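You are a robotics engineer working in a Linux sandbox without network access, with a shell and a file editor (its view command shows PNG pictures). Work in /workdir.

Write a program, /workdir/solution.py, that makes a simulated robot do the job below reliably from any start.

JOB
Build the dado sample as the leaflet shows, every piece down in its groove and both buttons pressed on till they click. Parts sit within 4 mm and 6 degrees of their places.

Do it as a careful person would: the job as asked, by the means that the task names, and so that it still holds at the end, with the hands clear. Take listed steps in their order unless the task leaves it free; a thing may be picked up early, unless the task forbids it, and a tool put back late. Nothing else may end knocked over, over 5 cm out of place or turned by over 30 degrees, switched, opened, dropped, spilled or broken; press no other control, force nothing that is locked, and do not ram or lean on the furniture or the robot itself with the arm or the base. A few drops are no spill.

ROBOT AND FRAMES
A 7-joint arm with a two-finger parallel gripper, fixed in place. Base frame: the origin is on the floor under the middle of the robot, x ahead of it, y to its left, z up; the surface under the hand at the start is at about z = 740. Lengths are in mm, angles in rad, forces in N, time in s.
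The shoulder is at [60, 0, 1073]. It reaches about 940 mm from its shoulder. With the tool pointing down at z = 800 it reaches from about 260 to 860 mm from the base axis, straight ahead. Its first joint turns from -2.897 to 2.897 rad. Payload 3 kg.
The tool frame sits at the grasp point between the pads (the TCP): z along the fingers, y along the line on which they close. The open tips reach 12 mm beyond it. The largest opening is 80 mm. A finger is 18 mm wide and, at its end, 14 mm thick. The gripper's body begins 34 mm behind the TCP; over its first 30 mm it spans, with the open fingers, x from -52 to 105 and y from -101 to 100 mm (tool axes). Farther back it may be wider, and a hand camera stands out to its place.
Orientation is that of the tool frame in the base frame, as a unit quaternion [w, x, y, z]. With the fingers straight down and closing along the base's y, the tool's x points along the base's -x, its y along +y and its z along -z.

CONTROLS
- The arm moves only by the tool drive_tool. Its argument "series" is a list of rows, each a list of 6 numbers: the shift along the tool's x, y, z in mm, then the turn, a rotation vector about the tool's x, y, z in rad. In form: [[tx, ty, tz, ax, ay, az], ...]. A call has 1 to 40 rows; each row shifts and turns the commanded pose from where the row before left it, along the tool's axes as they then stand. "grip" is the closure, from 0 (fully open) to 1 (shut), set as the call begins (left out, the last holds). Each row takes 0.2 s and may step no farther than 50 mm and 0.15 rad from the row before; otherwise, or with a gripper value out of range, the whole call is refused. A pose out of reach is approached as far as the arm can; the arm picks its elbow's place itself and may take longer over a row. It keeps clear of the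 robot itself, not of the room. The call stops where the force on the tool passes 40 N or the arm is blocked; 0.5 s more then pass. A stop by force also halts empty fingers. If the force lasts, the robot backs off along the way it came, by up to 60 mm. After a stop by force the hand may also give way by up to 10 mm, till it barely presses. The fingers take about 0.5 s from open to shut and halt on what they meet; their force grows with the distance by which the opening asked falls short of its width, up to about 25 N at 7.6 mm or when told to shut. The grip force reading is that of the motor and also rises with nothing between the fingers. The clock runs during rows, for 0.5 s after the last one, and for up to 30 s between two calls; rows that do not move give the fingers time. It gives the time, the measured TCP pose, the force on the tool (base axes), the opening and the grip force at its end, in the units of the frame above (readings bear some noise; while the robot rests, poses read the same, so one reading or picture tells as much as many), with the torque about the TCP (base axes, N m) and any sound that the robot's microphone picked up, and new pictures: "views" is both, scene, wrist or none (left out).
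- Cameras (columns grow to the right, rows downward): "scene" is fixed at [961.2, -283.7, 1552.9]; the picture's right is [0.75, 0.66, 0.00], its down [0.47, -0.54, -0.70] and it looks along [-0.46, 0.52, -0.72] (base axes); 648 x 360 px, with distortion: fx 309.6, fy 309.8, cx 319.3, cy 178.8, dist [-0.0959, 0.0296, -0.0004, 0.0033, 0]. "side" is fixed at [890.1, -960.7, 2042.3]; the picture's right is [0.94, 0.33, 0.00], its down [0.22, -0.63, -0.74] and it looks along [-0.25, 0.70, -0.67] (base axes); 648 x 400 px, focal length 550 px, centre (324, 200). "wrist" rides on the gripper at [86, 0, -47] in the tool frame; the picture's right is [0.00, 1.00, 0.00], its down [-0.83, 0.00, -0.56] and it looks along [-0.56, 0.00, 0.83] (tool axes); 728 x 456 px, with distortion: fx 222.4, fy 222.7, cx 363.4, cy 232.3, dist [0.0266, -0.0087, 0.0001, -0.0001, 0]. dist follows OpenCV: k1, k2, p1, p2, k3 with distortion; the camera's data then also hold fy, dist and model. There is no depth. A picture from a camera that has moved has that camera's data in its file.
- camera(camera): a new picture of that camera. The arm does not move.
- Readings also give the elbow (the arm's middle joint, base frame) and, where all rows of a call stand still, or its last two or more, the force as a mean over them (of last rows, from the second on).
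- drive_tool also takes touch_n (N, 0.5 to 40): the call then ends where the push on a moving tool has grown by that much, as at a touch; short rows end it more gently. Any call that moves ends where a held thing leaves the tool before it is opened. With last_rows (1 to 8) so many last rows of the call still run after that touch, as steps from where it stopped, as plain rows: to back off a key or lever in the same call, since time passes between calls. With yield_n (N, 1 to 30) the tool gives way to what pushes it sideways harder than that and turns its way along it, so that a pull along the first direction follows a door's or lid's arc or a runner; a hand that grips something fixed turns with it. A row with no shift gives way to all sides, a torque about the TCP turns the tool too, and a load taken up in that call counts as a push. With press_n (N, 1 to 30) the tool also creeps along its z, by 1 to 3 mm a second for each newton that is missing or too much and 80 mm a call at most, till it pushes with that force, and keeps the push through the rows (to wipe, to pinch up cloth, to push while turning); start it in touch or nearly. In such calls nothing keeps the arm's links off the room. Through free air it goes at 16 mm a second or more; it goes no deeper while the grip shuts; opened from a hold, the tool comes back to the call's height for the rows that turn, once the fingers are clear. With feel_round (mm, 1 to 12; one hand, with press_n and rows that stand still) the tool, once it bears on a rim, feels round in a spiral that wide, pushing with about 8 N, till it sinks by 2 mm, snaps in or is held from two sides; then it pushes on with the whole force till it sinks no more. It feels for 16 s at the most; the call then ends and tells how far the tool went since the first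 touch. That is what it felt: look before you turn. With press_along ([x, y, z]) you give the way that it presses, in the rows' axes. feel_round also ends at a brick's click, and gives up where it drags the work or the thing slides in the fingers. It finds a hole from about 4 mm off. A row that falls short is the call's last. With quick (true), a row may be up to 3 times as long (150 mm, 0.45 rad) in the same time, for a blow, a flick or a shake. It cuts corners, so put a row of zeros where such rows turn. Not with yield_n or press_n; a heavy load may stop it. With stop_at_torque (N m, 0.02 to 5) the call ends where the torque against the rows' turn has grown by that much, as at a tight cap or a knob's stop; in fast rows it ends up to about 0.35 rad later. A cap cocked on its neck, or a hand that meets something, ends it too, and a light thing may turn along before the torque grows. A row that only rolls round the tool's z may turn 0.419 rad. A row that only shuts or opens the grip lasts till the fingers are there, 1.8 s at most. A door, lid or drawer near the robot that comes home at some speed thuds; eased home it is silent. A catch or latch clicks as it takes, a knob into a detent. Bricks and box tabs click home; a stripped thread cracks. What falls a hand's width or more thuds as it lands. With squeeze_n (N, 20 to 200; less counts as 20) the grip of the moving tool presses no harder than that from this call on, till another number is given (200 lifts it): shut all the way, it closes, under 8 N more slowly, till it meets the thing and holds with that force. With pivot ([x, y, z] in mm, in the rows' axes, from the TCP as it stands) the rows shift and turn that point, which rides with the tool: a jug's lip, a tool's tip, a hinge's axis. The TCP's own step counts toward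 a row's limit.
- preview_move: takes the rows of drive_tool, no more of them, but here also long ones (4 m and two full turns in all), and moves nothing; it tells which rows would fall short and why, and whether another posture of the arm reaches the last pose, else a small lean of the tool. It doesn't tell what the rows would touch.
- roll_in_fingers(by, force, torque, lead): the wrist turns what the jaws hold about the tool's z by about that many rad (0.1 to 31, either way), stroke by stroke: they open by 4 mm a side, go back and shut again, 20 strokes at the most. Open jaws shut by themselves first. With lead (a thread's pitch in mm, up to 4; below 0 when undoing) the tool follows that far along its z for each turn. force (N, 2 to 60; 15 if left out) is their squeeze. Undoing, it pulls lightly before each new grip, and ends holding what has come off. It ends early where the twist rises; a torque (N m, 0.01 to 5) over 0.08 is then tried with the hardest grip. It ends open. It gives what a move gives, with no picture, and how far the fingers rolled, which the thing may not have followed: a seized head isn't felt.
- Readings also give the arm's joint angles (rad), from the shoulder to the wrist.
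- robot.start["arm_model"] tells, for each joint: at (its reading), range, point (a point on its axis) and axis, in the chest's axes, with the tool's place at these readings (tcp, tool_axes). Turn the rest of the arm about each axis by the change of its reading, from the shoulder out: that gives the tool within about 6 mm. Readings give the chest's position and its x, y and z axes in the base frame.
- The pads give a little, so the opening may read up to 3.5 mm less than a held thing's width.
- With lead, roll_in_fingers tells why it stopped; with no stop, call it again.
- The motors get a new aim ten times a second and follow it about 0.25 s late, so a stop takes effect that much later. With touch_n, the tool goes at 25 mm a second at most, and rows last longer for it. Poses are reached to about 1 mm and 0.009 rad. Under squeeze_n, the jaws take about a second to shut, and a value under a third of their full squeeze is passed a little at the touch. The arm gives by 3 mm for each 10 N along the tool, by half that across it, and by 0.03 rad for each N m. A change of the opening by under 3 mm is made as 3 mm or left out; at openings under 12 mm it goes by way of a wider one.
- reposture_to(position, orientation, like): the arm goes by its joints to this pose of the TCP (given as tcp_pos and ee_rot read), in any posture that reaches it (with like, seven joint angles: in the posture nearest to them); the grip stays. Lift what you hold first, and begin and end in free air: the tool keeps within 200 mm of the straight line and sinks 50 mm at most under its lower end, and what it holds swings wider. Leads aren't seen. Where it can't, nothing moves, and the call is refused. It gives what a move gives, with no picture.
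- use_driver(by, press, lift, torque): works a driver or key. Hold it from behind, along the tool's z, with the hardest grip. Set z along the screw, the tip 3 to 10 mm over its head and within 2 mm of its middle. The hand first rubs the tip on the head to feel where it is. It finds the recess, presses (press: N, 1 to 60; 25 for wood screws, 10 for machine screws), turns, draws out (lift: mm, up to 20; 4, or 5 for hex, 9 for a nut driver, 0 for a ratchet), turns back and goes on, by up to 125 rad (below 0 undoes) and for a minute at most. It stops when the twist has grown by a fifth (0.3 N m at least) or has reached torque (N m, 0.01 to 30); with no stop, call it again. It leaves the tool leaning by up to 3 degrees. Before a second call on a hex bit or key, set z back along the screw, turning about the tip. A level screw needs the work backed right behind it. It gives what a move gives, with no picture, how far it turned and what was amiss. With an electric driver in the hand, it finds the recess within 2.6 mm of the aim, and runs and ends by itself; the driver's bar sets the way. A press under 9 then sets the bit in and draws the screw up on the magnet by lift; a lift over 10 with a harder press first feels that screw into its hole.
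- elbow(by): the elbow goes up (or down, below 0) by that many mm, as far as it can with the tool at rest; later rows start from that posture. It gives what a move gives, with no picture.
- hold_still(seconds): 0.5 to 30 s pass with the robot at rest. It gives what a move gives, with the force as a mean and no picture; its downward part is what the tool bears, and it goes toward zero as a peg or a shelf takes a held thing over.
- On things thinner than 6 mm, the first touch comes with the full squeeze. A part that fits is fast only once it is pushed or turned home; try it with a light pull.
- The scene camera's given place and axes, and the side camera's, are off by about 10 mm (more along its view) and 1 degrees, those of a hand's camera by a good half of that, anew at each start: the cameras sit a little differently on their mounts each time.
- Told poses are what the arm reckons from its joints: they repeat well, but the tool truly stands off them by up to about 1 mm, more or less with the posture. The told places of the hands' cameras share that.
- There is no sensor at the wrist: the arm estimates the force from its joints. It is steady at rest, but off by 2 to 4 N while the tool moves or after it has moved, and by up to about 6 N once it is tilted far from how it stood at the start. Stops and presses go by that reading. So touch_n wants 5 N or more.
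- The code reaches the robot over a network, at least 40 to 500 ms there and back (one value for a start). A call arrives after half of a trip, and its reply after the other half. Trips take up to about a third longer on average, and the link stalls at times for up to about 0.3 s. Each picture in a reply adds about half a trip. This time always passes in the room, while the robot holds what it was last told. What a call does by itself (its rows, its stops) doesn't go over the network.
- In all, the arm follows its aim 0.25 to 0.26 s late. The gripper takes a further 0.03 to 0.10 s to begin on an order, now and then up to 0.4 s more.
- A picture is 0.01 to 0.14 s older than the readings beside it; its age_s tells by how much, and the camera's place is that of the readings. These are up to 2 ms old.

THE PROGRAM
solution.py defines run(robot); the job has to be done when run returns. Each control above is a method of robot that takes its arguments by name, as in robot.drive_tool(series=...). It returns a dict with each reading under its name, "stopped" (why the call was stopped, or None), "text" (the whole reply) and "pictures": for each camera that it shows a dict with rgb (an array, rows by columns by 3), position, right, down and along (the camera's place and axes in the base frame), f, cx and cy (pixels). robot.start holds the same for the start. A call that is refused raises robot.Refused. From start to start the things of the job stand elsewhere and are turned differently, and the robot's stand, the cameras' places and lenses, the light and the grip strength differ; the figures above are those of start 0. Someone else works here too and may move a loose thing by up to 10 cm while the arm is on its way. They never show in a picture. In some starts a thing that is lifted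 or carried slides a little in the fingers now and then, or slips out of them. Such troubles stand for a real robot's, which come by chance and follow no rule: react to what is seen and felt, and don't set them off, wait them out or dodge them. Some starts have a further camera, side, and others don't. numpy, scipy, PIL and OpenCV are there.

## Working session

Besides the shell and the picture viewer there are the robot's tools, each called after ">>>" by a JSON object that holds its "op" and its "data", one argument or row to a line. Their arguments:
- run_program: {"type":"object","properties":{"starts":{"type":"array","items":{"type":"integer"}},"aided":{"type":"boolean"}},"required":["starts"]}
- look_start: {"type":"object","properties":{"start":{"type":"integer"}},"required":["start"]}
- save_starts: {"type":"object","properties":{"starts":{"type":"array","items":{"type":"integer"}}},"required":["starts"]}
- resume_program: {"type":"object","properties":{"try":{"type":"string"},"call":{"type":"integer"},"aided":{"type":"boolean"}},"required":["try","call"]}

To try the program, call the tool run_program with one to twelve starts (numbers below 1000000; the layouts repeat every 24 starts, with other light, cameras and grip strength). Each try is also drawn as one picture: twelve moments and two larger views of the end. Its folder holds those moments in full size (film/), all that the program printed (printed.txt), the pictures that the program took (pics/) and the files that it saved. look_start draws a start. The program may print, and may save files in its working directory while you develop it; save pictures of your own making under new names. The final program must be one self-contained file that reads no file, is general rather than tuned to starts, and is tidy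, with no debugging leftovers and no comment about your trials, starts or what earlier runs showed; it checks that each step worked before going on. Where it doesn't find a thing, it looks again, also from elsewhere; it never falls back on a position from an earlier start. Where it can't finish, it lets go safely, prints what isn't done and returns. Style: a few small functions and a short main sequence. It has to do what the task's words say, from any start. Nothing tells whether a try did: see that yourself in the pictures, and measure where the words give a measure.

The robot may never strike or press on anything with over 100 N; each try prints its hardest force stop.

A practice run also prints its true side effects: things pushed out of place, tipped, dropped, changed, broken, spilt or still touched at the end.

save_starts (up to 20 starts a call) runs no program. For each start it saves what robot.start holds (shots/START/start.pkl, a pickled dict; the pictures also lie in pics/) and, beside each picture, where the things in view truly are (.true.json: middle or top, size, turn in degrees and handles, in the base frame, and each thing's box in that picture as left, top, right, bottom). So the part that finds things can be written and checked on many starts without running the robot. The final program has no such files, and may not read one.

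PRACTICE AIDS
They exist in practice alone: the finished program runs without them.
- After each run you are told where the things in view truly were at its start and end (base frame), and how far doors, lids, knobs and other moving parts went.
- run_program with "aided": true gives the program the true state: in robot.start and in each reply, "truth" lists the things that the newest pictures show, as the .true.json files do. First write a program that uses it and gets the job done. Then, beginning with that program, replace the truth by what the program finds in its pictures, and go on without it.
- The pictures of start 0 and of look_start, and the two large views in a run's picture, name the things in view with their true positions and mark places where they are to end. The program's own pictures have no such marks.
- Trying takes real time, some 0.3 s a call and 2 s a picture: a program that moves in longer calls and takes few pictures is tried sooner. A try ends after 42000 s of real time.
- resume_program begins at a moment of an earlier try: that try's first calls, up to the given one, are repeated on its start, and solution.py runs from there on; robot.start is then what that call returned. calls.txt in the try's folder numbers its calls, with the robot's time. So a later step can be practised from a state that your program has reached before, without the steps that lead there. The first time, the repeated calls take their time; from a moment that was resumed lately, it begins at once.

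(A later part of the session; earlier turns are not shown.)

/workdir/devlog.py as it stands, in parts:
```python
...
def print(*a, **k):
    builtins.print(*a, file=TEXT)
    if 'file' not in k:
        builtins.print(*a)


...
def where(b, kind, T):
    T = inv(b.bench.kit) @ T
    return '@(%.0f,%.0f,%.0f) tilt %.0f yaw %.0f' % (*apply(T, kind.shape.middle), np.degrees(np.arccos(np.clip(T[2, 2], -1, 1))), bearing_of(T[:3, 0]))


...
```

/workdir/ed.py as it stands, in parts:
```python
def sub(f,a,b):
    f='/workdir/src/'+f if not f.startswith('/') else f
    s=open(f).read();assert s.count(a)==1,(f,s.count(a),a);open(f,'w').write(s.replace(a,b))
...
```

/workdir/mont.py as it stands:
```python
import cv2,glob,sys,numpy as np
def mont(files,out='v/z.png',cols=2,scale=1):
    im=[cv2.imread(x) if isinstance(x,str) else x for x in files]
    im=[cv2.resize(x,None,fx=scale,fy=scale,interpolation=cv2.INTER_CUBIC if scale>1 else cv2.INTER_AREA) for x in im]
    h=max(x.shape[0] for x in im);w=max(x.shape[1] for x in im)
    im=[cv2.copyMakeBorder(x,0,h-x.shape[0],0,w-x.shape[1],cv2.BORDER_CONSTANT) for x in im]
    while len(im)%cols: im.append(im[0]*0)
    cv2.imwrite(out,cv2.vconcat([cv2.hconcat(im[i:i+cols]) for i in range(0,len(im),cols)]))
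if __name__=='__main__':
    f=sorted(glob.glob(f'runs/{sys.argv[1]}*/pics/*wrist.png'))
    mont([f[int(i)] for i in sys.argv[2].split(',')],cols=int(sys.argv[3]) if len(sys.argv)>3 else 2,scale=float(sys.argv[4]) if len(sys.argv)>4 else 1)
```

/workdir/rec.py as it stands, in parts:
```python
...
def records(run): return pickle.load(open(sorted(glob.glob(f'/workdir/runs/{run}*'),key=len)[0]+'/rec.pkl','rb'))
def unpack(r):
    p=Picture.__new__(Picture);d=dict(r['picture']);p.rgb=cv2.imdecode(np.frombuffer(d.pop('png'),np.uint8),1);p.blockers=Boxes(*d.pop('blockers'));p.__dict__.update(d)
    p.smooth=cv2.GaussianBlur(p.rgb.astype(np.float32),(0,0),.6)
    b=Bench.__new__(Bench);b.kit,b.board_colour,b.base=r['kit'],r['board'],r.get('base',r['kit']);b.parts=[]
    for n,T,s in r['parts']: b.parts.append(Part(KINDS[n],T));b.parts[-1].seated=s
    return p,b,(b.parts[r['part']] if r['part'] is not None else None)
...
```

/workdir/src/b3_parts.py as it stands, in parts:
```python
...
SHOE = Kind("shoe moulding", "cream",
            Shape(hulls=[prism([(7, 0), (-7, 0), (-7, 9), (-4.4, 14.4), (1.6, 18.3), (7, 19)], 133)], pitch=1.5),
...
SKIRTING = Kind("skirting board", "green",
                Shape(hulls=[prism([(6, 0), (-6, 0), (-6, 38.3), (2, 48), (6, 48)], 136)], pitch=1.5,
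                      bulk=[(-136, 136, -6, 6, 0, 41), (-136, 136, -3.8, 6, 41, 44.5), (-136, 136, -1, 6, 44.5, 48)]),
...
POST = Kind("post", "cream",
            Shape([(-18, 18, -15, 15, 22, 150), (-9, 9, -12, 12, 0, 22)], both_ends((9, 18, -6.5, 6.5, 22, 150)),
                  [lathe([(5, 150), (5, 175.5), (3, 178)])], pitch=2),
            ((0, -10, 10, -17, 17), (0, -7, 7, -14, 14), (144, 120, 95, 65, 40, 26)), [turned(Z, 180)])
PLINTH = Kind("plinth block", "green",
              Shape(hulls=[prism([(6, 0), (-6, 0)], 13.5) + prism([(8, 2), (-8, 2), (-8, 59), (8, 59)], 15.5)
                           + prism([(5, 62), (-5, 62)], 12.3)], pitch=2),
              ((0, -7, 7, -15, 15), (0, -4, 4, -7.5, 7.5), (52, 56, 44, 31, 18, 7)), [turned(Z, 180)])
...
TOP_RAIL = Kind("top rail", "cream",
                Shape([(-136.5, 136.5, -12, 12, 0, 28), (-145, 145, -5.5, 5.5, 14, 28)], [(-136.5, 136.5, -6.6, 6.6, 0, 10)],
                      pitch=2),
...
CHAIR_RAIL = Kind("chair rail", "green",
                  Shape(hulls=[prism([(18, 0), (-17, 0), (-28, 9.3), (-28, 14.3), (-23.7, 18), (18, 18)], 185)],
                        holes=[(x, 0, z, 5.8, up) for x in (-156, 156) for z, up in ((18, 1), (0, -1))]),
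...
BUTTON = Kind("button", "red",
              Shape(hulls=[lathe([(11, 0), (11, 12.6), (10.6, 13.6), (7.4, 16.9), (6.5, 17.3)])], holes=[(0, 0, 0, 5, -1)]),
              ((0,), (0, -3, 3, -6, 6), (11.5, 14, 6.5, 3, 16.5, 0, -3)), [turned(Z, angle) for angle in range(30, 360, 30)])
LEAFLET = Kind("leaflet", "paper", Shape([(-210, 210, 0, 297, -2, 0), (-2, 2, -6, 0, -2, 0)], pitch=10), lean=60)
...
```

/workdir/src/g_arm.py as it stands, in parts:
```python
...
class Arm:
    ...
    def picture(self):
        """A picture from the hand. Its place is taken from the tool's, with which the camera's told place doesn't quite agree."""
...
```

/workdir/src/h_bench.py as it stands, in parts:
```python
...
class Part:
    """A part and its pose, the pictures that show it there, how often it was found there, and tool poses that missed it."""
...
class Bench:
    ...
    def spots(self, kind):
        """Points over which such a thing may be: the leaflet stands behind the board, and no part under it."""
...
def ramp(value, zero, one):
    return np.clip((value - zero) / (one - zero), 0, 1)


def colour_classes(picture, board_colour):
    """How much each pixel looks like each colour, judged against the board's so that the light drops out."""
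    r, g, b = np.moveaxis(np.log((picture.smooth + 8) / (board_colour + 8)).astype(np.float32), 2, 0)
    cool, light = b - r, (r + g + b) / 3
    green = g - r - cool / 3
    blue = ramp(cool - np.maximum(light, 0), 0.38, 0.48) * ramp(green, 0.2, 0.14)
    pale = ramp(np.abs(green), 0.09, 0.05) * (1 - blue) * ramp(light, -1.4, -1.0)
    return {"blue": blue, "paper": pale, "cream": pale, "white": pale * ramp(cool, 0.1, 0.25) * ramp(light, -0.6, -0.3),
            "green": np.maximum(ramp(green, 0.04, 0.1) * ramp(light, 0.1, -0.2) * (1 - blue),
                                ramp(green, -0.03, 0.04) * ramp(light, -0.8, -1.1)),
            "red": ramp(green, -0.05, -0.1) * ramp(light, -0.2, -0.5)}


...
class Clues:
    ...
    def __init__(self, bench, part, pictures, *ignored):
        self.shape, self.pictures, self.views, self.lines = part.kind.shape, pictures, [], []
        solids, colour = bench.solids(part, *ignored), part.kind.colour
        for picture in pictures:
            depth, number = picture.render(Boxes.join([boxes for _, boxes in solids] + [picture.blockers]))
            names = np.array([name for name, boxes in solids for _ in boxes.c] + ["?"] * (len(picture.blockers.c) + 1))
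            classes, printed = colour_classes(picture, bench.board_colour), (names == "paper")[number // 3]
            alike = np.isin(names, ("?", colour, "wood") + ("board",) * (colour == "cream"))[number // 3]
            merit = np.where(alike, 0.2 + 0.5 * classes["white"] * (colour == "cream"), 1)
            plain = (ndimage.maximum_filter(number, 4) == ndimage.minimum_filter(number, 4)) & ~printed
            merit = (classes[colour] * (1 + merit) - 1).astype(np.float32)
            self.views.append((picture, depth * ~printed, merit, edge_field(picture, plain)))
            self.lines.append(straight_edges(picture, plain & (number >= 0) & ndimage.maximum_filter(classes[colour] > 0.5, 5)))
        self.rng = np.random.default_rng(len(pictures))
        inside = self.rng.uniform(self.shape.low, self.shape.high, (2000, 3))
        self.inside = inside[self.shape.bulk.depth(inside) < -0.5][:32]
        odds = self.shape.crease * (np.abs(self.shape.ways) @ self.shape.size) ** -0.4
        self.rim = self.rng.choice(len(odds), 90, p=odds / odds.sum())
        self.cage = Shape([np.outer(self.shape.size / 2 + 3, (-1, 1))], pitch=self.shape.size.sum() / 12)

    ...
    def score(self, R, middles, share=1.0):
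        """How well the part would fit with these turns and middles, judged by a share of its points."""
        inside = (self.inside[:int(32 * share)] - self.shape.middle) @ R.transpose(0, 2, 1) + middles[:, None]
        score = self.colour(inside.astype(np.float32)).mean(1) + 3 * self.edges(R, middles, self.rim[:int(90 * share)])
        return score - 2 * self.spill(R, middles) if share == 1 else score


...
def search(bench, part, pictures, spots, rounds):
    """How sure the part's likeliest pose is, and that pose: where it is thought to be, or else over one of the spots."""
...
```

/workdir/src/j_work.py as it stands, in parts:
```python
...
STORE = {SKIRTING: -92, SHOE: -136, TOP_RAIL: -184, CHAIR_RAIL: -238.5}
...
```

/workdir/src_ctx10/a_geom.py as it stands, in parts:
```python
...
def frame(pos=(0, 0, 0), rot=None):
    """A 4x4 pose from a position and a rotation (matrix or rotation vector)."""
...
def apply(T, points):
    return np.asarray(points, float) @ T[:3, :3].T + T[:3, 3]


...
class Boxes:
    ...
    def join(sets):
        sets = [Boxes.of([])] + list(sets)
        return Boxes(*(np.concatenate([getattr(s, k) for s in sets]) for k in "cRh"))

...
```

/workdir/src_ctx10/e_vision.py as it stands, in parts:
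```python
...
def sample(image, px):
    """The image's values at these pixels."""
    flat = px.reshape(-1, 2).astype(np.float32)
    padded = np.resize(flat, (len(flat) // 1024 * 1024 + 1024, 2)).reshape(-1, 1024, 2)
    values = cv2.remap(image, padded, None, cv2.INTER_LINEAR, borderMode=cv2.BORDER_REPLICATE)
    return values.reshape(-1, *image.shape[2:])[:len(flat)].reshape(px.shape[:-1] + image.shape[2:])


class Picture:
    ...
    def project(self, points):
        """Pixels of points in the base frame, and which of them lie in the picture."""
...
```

```bash
cd /workdir && cat lib.py | head -60; ls runs | tail -30; grep -h ' stock ' runs/030_start12/log.txt; ls runs/030_start12; 
```

```text
import pickle,glob,json,time,sys,os
from mont import mont
for n in ['a_geom','b_shapes','b2_kit','b3_parts','c_arm','e_vision','f_find','g_arm','h_bench','i_plan','j_work']:
    if os.path.exists(f'/workdir/src/{n}.py'): exec(compile(open(f'/workdir/src/{n}.py').read(),f'src/{n}.py','exec'))
np.set_printoptions(suppress=True,precision=2,linewidth=200)
def load(run): return pickle.load(open(glob.glob(f'/workdir/runs/{run}/log.pkl')[0],'rb'))
def survey(s): return load(f'00[89]_start{s}')
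def tcp(r):
    q=r['ee_rot']; return frame(r['tcp_pos'],Rotation.from_quat([*q[1:],q[0]]).as_matrix())
def wpics(log):
    out=[]
    for r in log:
        if 'wrist' not in r['pictures']: continue
        out.append(Picture(r['pictures']['wrist'],tcp(r),r['gripper_width']))
    return out
def truth(s):
    th={}
    for f in glob.glob(f'/workdir/shots/{s}/pics/*.true.json'):
        for t in json.load(open(f))['things']: th[(t['name'],tuple(t['centre']))]=t
    return list(th.values())
def truekit(s):
    t=[t for t in truth(s) if t['name']=='skirting board'][0]
    return frame((*t['centre'][:2],752),np.radians(t['yaw'])*Z)@frame((0,92,0))
def overlay(p,things,box=None,s=2,hiders=None):
    x0,y0,x1,y1=box or (0,0,*p.size)
    im=cv2.resize(p.rgb[y0:y1,x0:x1,::-1],None,fx=s,fy=s,interpolation=cv2.INTER_CUBIC)
    if things:
        e=Edges(p,things,hiders or NOTHING)
        for q in p.project(e.points)[0]:
            cv2.circle(im,tuple((((q-(x0,y0)+.5)*s-.5)*16).astype(int)),10,(255,0,255),-1,cv2.LINE_AA,4)
    return im
def around(p,pt,w=60,h=None):
    h=h or w
    c=p.project(np.array([pt]))[0][0].astype(int)
    x0=int(np.clip(c[0]-w,0,p.size[0]-2*w));y0=int(np.clip(c[1]-h,0,p.size[1]-2*h))
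    return (x0,y0,x0+2*w,y0+2*h)
def rect(p,T,r1,r2,s,grid=10,gamma=1):
    a=np.arange(r1[0],r1[1],1/s);b=np.arange(r2[1],r2[0],-1/s)
    A,B=np.meshgrid(a,b)
    uv=p.project(apply(T,np.stack([A,B,0*A],-1)))[0].astype(np.float32)
    im=cv2.remap(np.ascontiguousarray(p.rgb[:,:,::-1]),uv,None,cv2.INTER_CUBIC)
    im=np.clip(255*(im/255.)**gamma,0,255).astype(np.uint8)
    if grid:
      for x in np.arange(np.ceil(r1[0]/grid)*grid,r1[1],grid):
        cv2.putText(im,'%g'%x,(int((x-r1[0])*s)-10,12),0,.4,(255,0,255))
        for y in np.arange(np.ceil(r2[0]/grid)*grid,r2[1],grid):
            cv2.circle(im,(int(round((x-r1[0])*s)),int(round((r2[1]-y)*s))),1,(255,0,255),-1)
      for y in np.arange(np.ceil(r2[0]/grid)*grid,r2[1],grid): cv2.putText(im,'%g'%y,(0,int((r2[1]-y)*s)+4),0,.4,(255,0,255))
    return im
def calibrated(s):
    f=f'/workdir/cache/cal{s}.pkl'
    log=survey(s);P=wpics(log)
    if os.path.exists(f): m,K=pickle.load(open(f,'rb'))
    else:
        K0,_=spot_board(P)
        R=[calibrate(P,K0@frame((0,d,0))) for d in (-15,0,15)]
        m,K,_=max(R,key=lambda r:r[2]); pickle.dump((m,K),open(f,'wb'))
    for p in P: p.pose=p.pose@m
    return P,m,K
exec(open('/workdir/devlog.py').read().replace('def LOG','def LOG0').replace('def print','def print0'));np.set_printoptions(precision=2)
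025_start14
025_start15
025_start16
025_start18
025_start19
025_start7
026_start15
027_start15
028_start1
028_start13
029_start1
029_start11
029_start13
029_start17
029_start20
029_start21
029_start6
029_start9
030_start0
030_start1
030_start11
030_start12
030_start13
030_start15
030_start16
030_start17
030_start19
030_start20
030_start7
030_start9
  75   56    stock leafl 2.6 @(-275,202,120) tilt 60 yaw -5
  83   56    stock skirt 2.8 @(-0,-92,24) tilt 0 yaw 0
  91   56    stock chair 3.1 @(-0,-243,9) tilt 0 yaw -0
 234   56    stock top r 1.4 @(0,-184,14) tilt 0 yaw 0
 329   56    stock shoe  2.1 @(-0,-135,9) tilt 0 yaw 0
 346   56    stock post 2.2 @(-537,-151,4) tilt 90 yaw -73
 430   56    stock post 2.0 @(334,-33,89) tilt 1 yaw -169
 438   56    stock plint 2.5 @(207,-112,31) tilt 0 yaw 19
 454   56    stock plint 2.2 @(-352,-31,31) tilt 0 yaw -7
 458   56    stock butto 2.3 @(175,-163,9) tilt 0 yaw 52
 480   56    stock butto 2.0 @(-346,-253,9) tilt 0 yaw 177
calls.log
calls.txt
film
film.png
log.txt
pics
printed.txt
rec.pkl
solution.py
```

```bash
cd /workdir && cat > t64.py <<'EOF'
# stock regression on recorded surveys
from rec import *
RUNS=['030_start%d'%s for s in (0,1,7,9,11,12,13,15,16,17,19,20)]+['029_start6','029_start21']
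for run in RUNS[int(sys.argv[1])::2]:
    R=records(run);S=[r for r in R if r['tag']=='survey'];S=[r for r in S if r['t']==S[0]['t']]
    P=[unpack(r)[0] for r in S];_,old,_=unpack(S[0]);_,b,_=unpack(S[0])
    b.parts=b.parts[:8];t0=time.time();out=[]
    for kind in (LEAFLET, SKIRTING, CHAIR_RAIL, TOP_RAIL, SHOE, POST, POST, PLINTH, PLINTH, BUTTON, BUTTON):
        part = Part(kind, b.kit @ frame(STORE[kind] * Y) if kind in STORE else None)
        sure, part.pose = search(b, part, P, b.spots(kind), 4);b.parts.append(part)
        o=[q for q in old.parts if q.kind is kind and q.pose is not None]
        d=min([np.linalg.norm(q.middle-part.middle) for q in o] or [-1])
        same=any(kind.same(q.pose,part.pose,6,12) for q in o)
        out.append('%s %.1f'%(kind.name[:4],sure)+('' if same else '(d%.0f %s)'%(d,where(type('B',(),dict(bench=b)),kind,part.pose))))
    print(run,'%.0fs'%(time.time()-t0),' '.join(out),flush=True)
    print('    old',' '.join('%s %s'%(l.split()[3][:4],l.split('@')[0].split()[-1]) for l in open(glob.glob(f'runs/{run}/log.txt')[0]) if ' stock ' in l),flush=True)
EOF
export OMP_NUM_THREADS=1; (python t64.py 0 > o1.txt 2>&1 &) ; timeout 570 python t64.py 1 > o2.txt 2>&1; cat o1.txt o2.txt
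```

```text
030_start0 46s leaf 0.5(d10 @(-277,216,111) tilt 60 yaw 13) skir 3.0 chai 3.4 top  2.4 shoe 2.7 post 3.1 post 2.4 plin 3.0 plin 2.9 butt 2.7 butt 2.7
    old leaf 2.4 skir 3.0 chai 3.4 top 2.4 shoe 2.7 post 3.1 post 2.5 plin 2.9 plin 2.9 butt 2.7 butt 2.6
030_start7 88s leaf 2.3 skir 2.8 chai 3.2 top  2.1 shoe 2.5 post 2.4 post 2.1 plin 3.0 plin 2.7 butt 2.3 butt 2.1
    old leaf 2.4 skir 2.8 chai 3.3 top 2.1 shoe 2.5 post 2.4 post 2.1 plin 3.0 plin 2.9 butt 2.2 butt 2.1
030_start11 45s leaf 2.2 skir 3.0 chai 3.3 top  2.3 shoe 2.6 post 3.2 post 3.1 plin 3.5 plin 2.9 butt 3.0 butt 2.6
    old leaf 2.4 skir 3.0 chai 3.4 top 2.3 shoe 2.6 post 3.3 post 3.1 plin 3.4 plin 2.9 butt 2.9 butt 2.5
030_start13 51s leaf 2.0 skir 3.0 chai 2.9 top  2.2 shoe 2.6 post 2.8 post 2.3 plin 3.0 plin 3.0 butt 3.1 butt 2.3
    old leaf 2.3 skir 3.0 chai 2.9 top 2.2 shoe 2.6 post 2.9 post 2.9 plin 3.0 plin 3.0 butt 3.1 butt 2.2
030_start16 65s leaf 2.1 skir 3.3 chai 3.5 top  2.2 shoe 2.5 post 2.8 post 2.4 plin 3.1 plin 2.7 butt 2.2 butt 1.8
    old leaf 2.3 skir 3.3 chai 3.5 top 2.3 shoe 2.5 post 2.4 post 2.7 plin 3.1 plin 2.7 butt 2.2 butt 1.7
030_start19 73s leaf 1.9 skir 2.8 chai 3.1 top  2.1 shoe 2.5 post 2.6 post 2.2 plin 3.0 plin 2.7 butt 2.8 butt 2.4
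    old leaf 2.1 skir 2.9 chai 3.1 top 2.1 shoe 2.5 post 2.2 post 2.6 plin 3.0 plin 2.7 butt 2.8 butt 2.2
029_start6 40s leaf 2.3 skir 2.9 chai 3.1 top  2.3 shoe 2.7 post 2.7 post 2.5 plin 3.2 plin 2.7 butt 2.7 butt 2.6
    old leaf 2.5 skir 2.9 chai 3.1 top 2.3 shoe 2.7 post 2.7 post 2.5 plin 3.3 plin 2.7 butt 2.6 butt 2.6
030_start1 51s leaf 2.2 skir 2.9 chai 3.3 top  2.3 shoe 2.6 post 2.8 post 2.5 plin 2.7 plin 2.7 butt 2.5 butt 2.5
    old leaf 2.4 skir 2.9 chai 3.3 top 2.3 shoe 2.6 post 2.8 post 2.5 plin 2.8 plin 2.7 butt 2.5 butt 2.5
030_start9 39s leaf 2.6 skir 2.9 chai 3.3 top  2.2 shoe 2.6 post 3.2 post 2.9 plin 3.4 plin 3.0 butt 2.5 butt 2.2
    old leaf 2.8 skir 2.9 chai 3.4 top 2.2 shoe 2.6 post 3.3 post 2.9 plin 3.4 plin 3.2 butt 2.6 butt 2.2
030_start12 150s leaf 2.3 skir 2.8 chai 3.0 top  1.3(d-1 @(0,-184,14) tilt 0 yaw 0) shoe 2.1 post 2.1 post 2.0 plin 2.5 plin 2.2 butt 2.2 butt 2.2
    old leaf 2.6 skir 2.8 chai 3.1 top 1.4 shoe 2.1 post 2.2 post 2.0 plin 2.5 plin 2.2 butt 2.3 butt 2.0
030_start15 57s leaf 2.4 skir 3.0 chai 3.3 top  2.2 shoe 2.3 post 2.9 post 2.7 plin 2.9 plin 2.7 butt 2.9 butt 2.8
    old leaf 2.5 skir 3.0 chai 3.3 top 2.2 shoe 2.3 post 2.9 post 2.7 plin 2.9 plin 2.7 butt 2.8 butt 2.7
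030_start17 66s leaf 2.2 skir 2.9 chai 3.2 top  2.0 shoe 2.2 post 3.1 post 2.4 plin 2.8 plin 2.6 butt 2.4 butt 2.1
    old leaf 2.3 skir 2.9 chai 3.2 top 2.0 shoe 2.2 post 3.2 post 2.4 plin 2.7 plin 2.6 butt 2.4 butt 2.1
030_start20 86s leaf 2.2 skir 2.9 chai 2.4 top  1.8 shoe 2.1 post 2.9 post 1.9 plin 2.8 plin 2.8 butt 2.5 butt 2.3
    old leaf 2.4 skir 2.9 chai 2.5 top 1.8 shoe 2.1 post 2.9 post 2.0 plin 2.8 plin 2.8 butt 2.5 butt 2.3
029_start21 76s leaf 2.1 skir 2.9 chai 3.1 top  2.1 shoe 2.3 post 2.6 post 2.5(d4 @(396,-217,89) tilt 0 yaw 43) plin 2.4 plin 2.0 butt 2.2 butt 2.1
    old leaf 2.3 skir 2.9 chai 3.2 top 2.1 shoe 2.3 post 2.6 post 1.7 plin 2.4 plin 1.9 butt 2.4 butt 2.0
```

```bash
cd /workdir && grep -E 'top r' runs/030_start12/log.txt | cut -c1-200; cat > t65.py <<'EOF'
from rec import *
R=records('030_start12');S=[r for r in R if r['tag']=='survey'];S=[r for r in S if r['t']==S[0]['t']]
ims=[]
for k in (0,3):
    p,b,_=unpack(S[k]);c=colour_classes(p,b.board_colour)
    ims+=[p.rgb[:,:,::-1].copy(),(np.dstack([c['white'],c['green'],c['cream']])*255).astype(np.uint8)]
mont(ims,cols=2)
EOF
python t65.py; cat src/b3_parts.py
```

```text
 234   56    stock top r 1.4 @(0,-184,14) tilt 0 yaw 0
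Giving up, as the beadboard can't be fitted. Not fitted: beadboard, beadboard, beadboard, beadboard, beadboard, beadboard, beadboard, beadboard, top rail, chair rail, button, button


class Kind:
    """A sort of part. Its origin is the middle of its foot, z is up and its front looks to -y.

    spots: x, y and z values of where the pads may sit. alike: turns that leave it as it was.
    flips: turns after which it fills about the same room. faces: the ways in which it comes to rest.
    ends: the ways in which it only just stands.
    """

    def __init__(self, name, colour, shape, spots=(), alike=(), lean=None):
        self.name, self.colour, self.shape, self.spots, self.round = name, colour, shape, spots, len(alike) > 1
        self.long = shape.size[0] > 100
        self.alike, self.flips = [np.eye(4)] + [self.about_middle(turn) for turn in alike], [np.eye(4)]
        for R in () if lean else Rotation.create_group("O").as_matrix():
            flip = self.about_middle(frame(rot=R))
            if np.abs(np.abs(R) @ shape.size - shape.size).max() < 6.5 and not any(self.same(flip, f) for f in self.flips):
                self.flips.append(flip)
        ups = [turned(X, lean)] if lean else [turned(X, a) for a in (0, 90, 180, 270)] + [turned(Y, 90), turned(Y, 270)]
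        self.faces = [up[:3, :3] for up in ups if lean or self.round or self.footing(up) > 1 / 12]
        self.ends = [up[:3, :3] for up in ups if self.long and 1 / 25 < self.footing(up) <= 1 / 12]

    def footing(self, turn):
        """The angle by which the part, put down turned like this, may be tipped before it falls over."""
        corners = apply(turn, self.shape.corners - self.shape.middle)
        foot = corners[corners[:, 2] < corners[:, 2].min() + 0.1, :2]
        margin = min(*foot.max(0), *-foot.min(0))
        return (margin > 3.5) * margin / corners[:, 2].max()

    def same(self, A, B, mm=3.0, degrees=10.0):
        """Whether two poses of such a part are as good as one."""
        A, B = (T @ frame(self.shape.middle) for T in (A, B))
        if self.round:
            return apart(A, B)[0] < mm and A[:3, 2] @ B[:3, 2] > np.cos(np.radians(degrees))
        return any(np.less(apart(A @ frame(rot=like[:3, :3]), B), (mm, degrees)).all() for like in self.alike)

    def down_in(self, pose, home):
        """Whether a part in this pose is at home with all of its foot."""
        rise = (apply(pose, self.shape.corners) - home[:3, 3]) @ home[:3, 2]
        return self.same(pose, home, 4, 6) and rise.max() < self.shape.size[2] + 3

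    def unrolled(self, pose):
        """The same pose, with a round part that lies on its side turned so that its x axis is level."""
        on_side = self.round and abs(pose[2, 2]) < 0.8
        return pose @ turned(Z, on_side * np.degrees(np.arctan2(-pose[2, 0], pose[2, 1])))

    def about_middle(self, turn):
        return frame(self.shape.middle) @ turn @ frame(-self.shape.middle)


SHOE = Kind("shoe moulding", "cream",
            Shape(hulls=[prism([(7, 0), (-7, 0), (-7, 9), (-4.4, 14.4), (1.6, 18.3), (7, 19)], 133)], pitch=1.5),
            ((52, -52, 80, -80), (-3.5,), (15.5, 11)))
SKIRTING = Kind("skirting board", "green",
                Shape(hulls=[prism([(6, 0), (-6, 0), (-6, 38.3), (2, 48), (6, 48)], 136)], pitch=1.5,
                      bulk=[(-136, 136, -6, 6, 0, 41), (-136, 136, -3.8, 6, 41, 44.5), (-136, 136, -1, 6, 44.5, 48)]),
                ((55, -55, 85, -85), (-4.5, 4.5), (35, 24)))
POST = Kind("post", "cream",
            Shape([(-18, 18, -15, 15, 22, 150), (-9, 9, -12, 12, 0, 22)], both_ends((9, 18, -6.5, 6.5, 22, 150)),
                  [lathe([(5, 150), (5, 175.5), (3, 178)])], pitch=2),
            ((0, -10, 10, -17, 17), (0, -7, 7, -14, 14), (144, 120, 95, 65, 40, 26)), [turned(Z, 180)])
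PLINTH = Kind("plinth block", "green",
              Shape(hulls=[prism([(6, 0), (-6, 0)], 13.5) + prism([(8, 2), (-8, 2), (-8, 59), (8, 59)], 15.5)
                           + prism([(5, 62), (-5, 62)], 12.3)], pitch=2),
              ((0, -7, 7, -15, 15), (0, -4, 4, -7.5, 7.5), (52, 56, 44, 31, 18, 7)), [turned(Z, 180)])
BEADBOARD = Kind("beadboard", "green",
                 Shape([(-20.2, 6, -6, 6, 0, 122), (6, 15.2, -4.3, 4.3, 0, 122), (15.2, 20.2, -1.9, 1.9, 0, 122)],
                       [(-20.2, -14.7, -2.6, 2.6, 0, 122)],
                       [[(x, side * y, z) for x, y in ((7.6, 6), (12, 6), (15.1, 4.2)) for side in (-1, 1) for z in (0, 122)]], pitch=2),
                 ((-2, -7, 4, -16, 11), (0, -4, 4, -7.5, 7.5), (112, 100, 80, 61, 119)), [turned(X, 180)])
TOP_RAIL = Kind("top rail", "cream",
                Shape([(-136.5, 136.5, -12, 12, 0, 28), (-145, 145, -5.5, 5.5, 14, 28)], [(-136.5, 136.5, -6.6, 6.6, 0, 10)],
                      pitch=2),
                ((55, -55, 85, -85), (-4, 4), (17, 21, 9)), [turned(Z, 180)])
CHAIR_RAIL = Kind("chair rail", "green",
                  Shape(hulls=[prism([(18, 0), (-17, 0), (-28, 9.3), (-28, 14.3), (-23.7, 18), (18, 18)], 185)],
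                        holes=[(x, 0, z, 5.8, up) for x in (-156, 156) for z, up in ((18, 1), (0, -1))]),
                  ((0,), (-5,), (12, 15, 18, 20, 6, 0)))
BUTTON = Kind("button", "red",
              Shape(hulls=[lathe([(11, 0), (11, 12.6), (10.6, 13.6), (7.4, 16.9), (6.5, 17.3)])], holes=[(0, 0, 0, 5, -1)]),
              ((0,), (0, -3, 3, -6, 6), (11.5, 14, 6.5, 3, 16.5, 0, -3)), [turned(Z, angle) for angle in range(30, 360, 30)])
LEAFLET = Kind("leaflet", "paper", Shape([(-210, 210, 0, 297, -2, 0), (-2, 2, -6, 0, -2, 0)], pitch=10), lean=60)


# The leaflet's steps: what, where its foot belongs, and the heights above that at which it enters something.
STEPS = [(SHOE, (0, -33.4, 25), (5,)), (SKIRTING, (0, -16.4, 20), (10,)),
         *[(POST, (x, 0, 8), (38, 22)) for x in (-156, 156)], *[(PLINTH, (x, -27, 20), (138, 10)) for x in (-156, 156)],
         (BEADBOARD, (-126, 0, 18), (140, 12)), *[(BEADBOARD, (x, 0, 18), (122, 12)) for x in range(-90, 91, 36)],
         (BEADBOARD, (126, 0, 18), (140, 122, 12)), (TOP_RAIL, (0, 0, 130), (28, 14)), (CHAIR_RAIL, (0, 0, 158), (28,)),
         *[(BUTTON, (x, 0, 176), (10,)) for x in (-156, 156)]]
```

View /workdir/v/z.png

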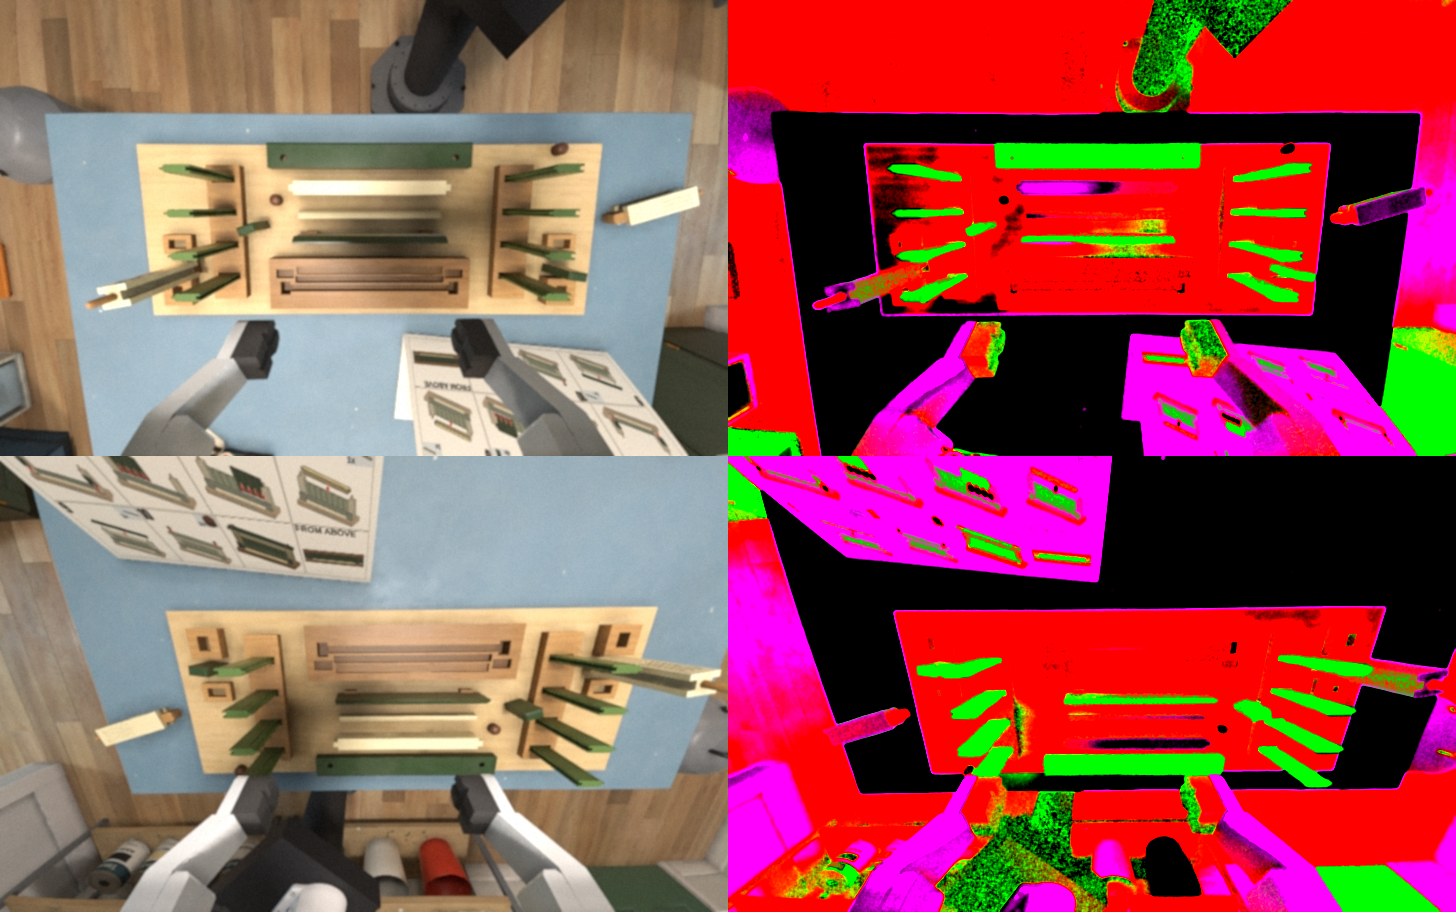

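```bash
cd /workdir && cat > t66.py <<'EOF'
from rec import *
for run in ['030_start%d'%s for s in (12,20,17,7,0)]:
  R=records(run);S=[r for r in R if r['tag']=='survey'];S=[r for r in S if r['t']==S[0]['t']]
  print(run,S[0]['board'])
  for k in (0,3,4):
    p,b,_=unpack(S[k]);c=colour_classes(p,b.board_colour)
    tr=[q for q in b.parts if q.kind is TOP_RAIL][0];T=tr.pose if tr.pose is not None else b.kit@frame((0,-184,0))
    px,seen=p.project(apply(T,[(x,0,28) for x in (-100,0,100)]))
    col=sample(p.smooth,px);r,g,bb=np.log((col+8)/(b.board_colour+8)).T;cool=bb-r
    print('  ',k,col.round().astype(int).tolist(),'green',g-r-cool/3,'cool',cool,'cream',sample(c['cream'],px),'white',sample(c['white'],px))
EOF
python t66.py
```

```text
030_start12 [217.03 178.61 133.44]
   0 [[216, 194, 151], [255, 255, 221], [255, 254, 248]] green [0.04 0.08 0.04] cool [0.12 0.33 0.44] cream [1.   0.32 1.  ] white [0.13 0.32 1.  ]
   3 [[249, 227, 176], [253, 254, 211], [255, 255, 214]] green [0.06 0.09 0.09] cool [0.13 0.29 0.29] cream [0.86 0.   0.03] white [0.16 0.   0.03]
   4 [[254, 245, 198], [254, 245, 199], [252, 235, 196]] green [0.08 0.08 0.04] cool [0.22 0.23 0.22] cream [0.32 0.33 1.  ] white [0.26 0.28 0.82]
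030_start20 [225.56 184.27 127.49]
   0 [[254, 254, 231], [255, 254, 220], [254, 224, 161]] green [0.04 0.06 0.04] cool [0.45 0.4  0.1 ] cream [1.   0.77 1.  ] white [1.   0.77 0.03]
   3 [[254, 231, 172], [255, 241, 181], [252, 227, 166]] green [0.05 0.07 0.05] cool [0.17 0.22 0.14] cream [1.   0.55 1.  ] white [0.44 0.42 0.27]
   4 [[249, 227, 179], [255, 255, 212], [254, 255, 229]] green [0.03 0.07 0.05] cool [0.23 0.37 0.44] cream [1.   0.46 1.  ] white [0.85 0.46 1.  ]
030_start17 [219.29 189.68 139.11]
   0 [[255, 255, 255], [254, 255, 234], [225, 207, 156]] green [-0.01  0.02  0.03] cool [0.43 0.35 0.09] cream [1. 1. 1.] white [1. 1. 0.]
   3 [[241, 235, 189], [238, 227, 178], [212, 197, 149]] green [0.05 0.04 0.04] cool [0.2  0.16 0.1 ] cream [1. 1. 1.] white [0.66 0.37 0.  ]
   4 [[254, 255, 239], [255, 255, 238], [255, 255, 229]] green [0.02 0.02 0.03] cool [0.38 0.37 0.33] cream [1. 1. 1.] white [1. 1. 1.]
030_start7 [217.84 183.51 144.58]
   0 [[245, 240, 235], [246, 241, 234], [221, 203, 168]] green [0.03 0.03 0.04] cool [0.35 0.34 0.13] cream [1. 1. 1.] white [1.   1.   0.18]
   3 [[255, 252, 242], [255, 252, 241], [255, 251, 236]] green [0.04 0.04 0.04] cool [0.34 0.34 0.32] cream [1. 1. 1.] white [1. 1. 1.]
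   4 [[232, 226, 221], [233, 228, 211], [235, 229, 220]] green [0.03 0.04 0.03] cool [0.35 0.3  0.33] cream [1. 1. 1.] white [1. 1. 1.]
030_start0 [207.75 186.52 145.66]
   0 [[198, 192, 158], [243, 250, 237], [245, 253, 252]] green [0.03 0.03 0.01] cool [0.13 0.32 0.37] cream [1. 1. 1.] white [0.18 1.   1.  ]
   3 [[236, 241, 218], [234, 241, 232], [235, 242, 234]] green [0.03 0.02 0.02] cool [0.26 0.33 0.34] cream [1. 1. 1.] white [1. 1. 1.]
   4 [[247, 254, 239], [248, 252, 229], [239, 239, 214]] green [0.03 0.03 0.03] cool [0.31 0.26 0.23] cream [1. 1. 1.] white [1.   1.   0.88]
```

```bash
cd /workdir && python - <<'EOF'
from ed import *
sub('h_bench.py','''    green = g - r - cool / 3
''','''    green = (g - r - cool / 3) * ramp(picture.smooth[..., 0], 252, 240)  # says nothing where the red is clipped
''')
sub('h_bench.py','''        self.shape, self.pictures, self.views, self.lines = part.kind.shape, pictures, [], []
''','''        self.kind, self.shape, self.pictures, self.views, self.lines = part.kind, part.kind.shape, pictures, [], []
''')
sub('h_bench.py','''if share == 1 else score''','''if share == 1 and self.kind is not LEAFLET else score''')
EOF
export OMP_NUM_THREADS=1; (python t64.py 0 > o1.txt 2>&1 &) ; timeout 570 python t64.py 1 > o2.txt 2>&1; sleep 5; cat o1.txt o2.txt | grep -v old
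```

```text
030_start0 34s leaf 2.4 skir 3.0 chai 3.4 top  2.4 shoe 2.7 post 3.1 post 2.5 plin 3.0 plin 2.9 butt 2.7 butt 2.7
030_start7 72s leaf 2.4 skir 2.8 chai 3.2 top  2.1 shoe 2.6 post 2.4 post 2.0 plin 3.0 plin 2.7 butt 2.3 butt 2.1
030_start11 38s leaf 2.4 skir 3.0 chai 3.3 top  2.3 shoe 2.7 post 3.2 post 3.1 plin 3.5 plin 2.9 butt 3.0 butt 2.6
030_start13 36s leaf 2.3 skir 3.0 chai 2.9 top  2.2 shoe 2.6 post 2.8 post 2.3 plin 3.0 plin 3.0 butt 3.1 butt 2.2
030_start16 53s leaf 2.3 skir 3.3 chai 3.5 top  2.2 shoe 2.5 post 2.8 post 2.4 plin 3.1 plin 2.7 butt 2.2 butt 1.8
030_start19 56s leaf 2.1 skir 2.8 chai 3.1 top  2.3 shoe 2.5 post 2.6 post 2.2 plin 3.0 plin 2.7 butt 2.9 butt 2.4
029_start6 41s leaf 2.5 skir 2.9 chai 3.1 top  2.4 shoe 2.7 post 2.7 post 2.5 plin 3.2 plin 2.7 butt 2.7 butt 2.5
030_start1 35s leaf 2.4 skir 2.9 chai 3.3 top  2.3 shoe 2.6 post 2.8 post 2.5 plin 2.7 plin 2.7 butt 2.5 butt 2.5
030_start9 32s leaf 2.8 skir 2.9 chai 3.3 top  2.3 shoe 2.6 post 3.2 post 2.9 plin 3.4 plin 3.0 butt 2.5 butt 2.2
030_start12 82s leaf 2.6 skir 2.8 chai 3.0 top  2.1(d-1 @(0,-184,14) tilt 0 yaw -180) shoe 2.3 post 2.4 post 2.0 plin 2.5 plin 2.2 butt 2.2 butt 2.3
030_start15 32s leaf 2.5 skir 3.0 chai 3.3 top  2.3 shoe 2.6 post 3.0 post 2.7 plin 2.9 plin 2.7 butt 2.9 butt 2.8
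030_start17 66s leaf 2.3 skir 2.9 chai 3.2 top  2.0 shoe 2.2 post 3.1 post 2.4 plin 2.8 plin 2.6 butt 2.4 butt 2.1(d3 @(128,97,-3) tilt 180 yaw 168)
030_start20 38s leaf 2.4 skir 2.9 chai 2.4 top  2.3 shoe 2.3 post 3.0 post 2.2 plin 2.8 plin 2.8 butt 2.5 butt 2.3
029_start21 74s leaf 2.3 skir 2.9 chai 3.1 top  2.2 shoe 2.4 post 2.6 post 2.5(d4 @(396,-217,89) tilt 0 yaw 43) plin 2.4 plin 2.0 butt 2.2 butt 2.1
```

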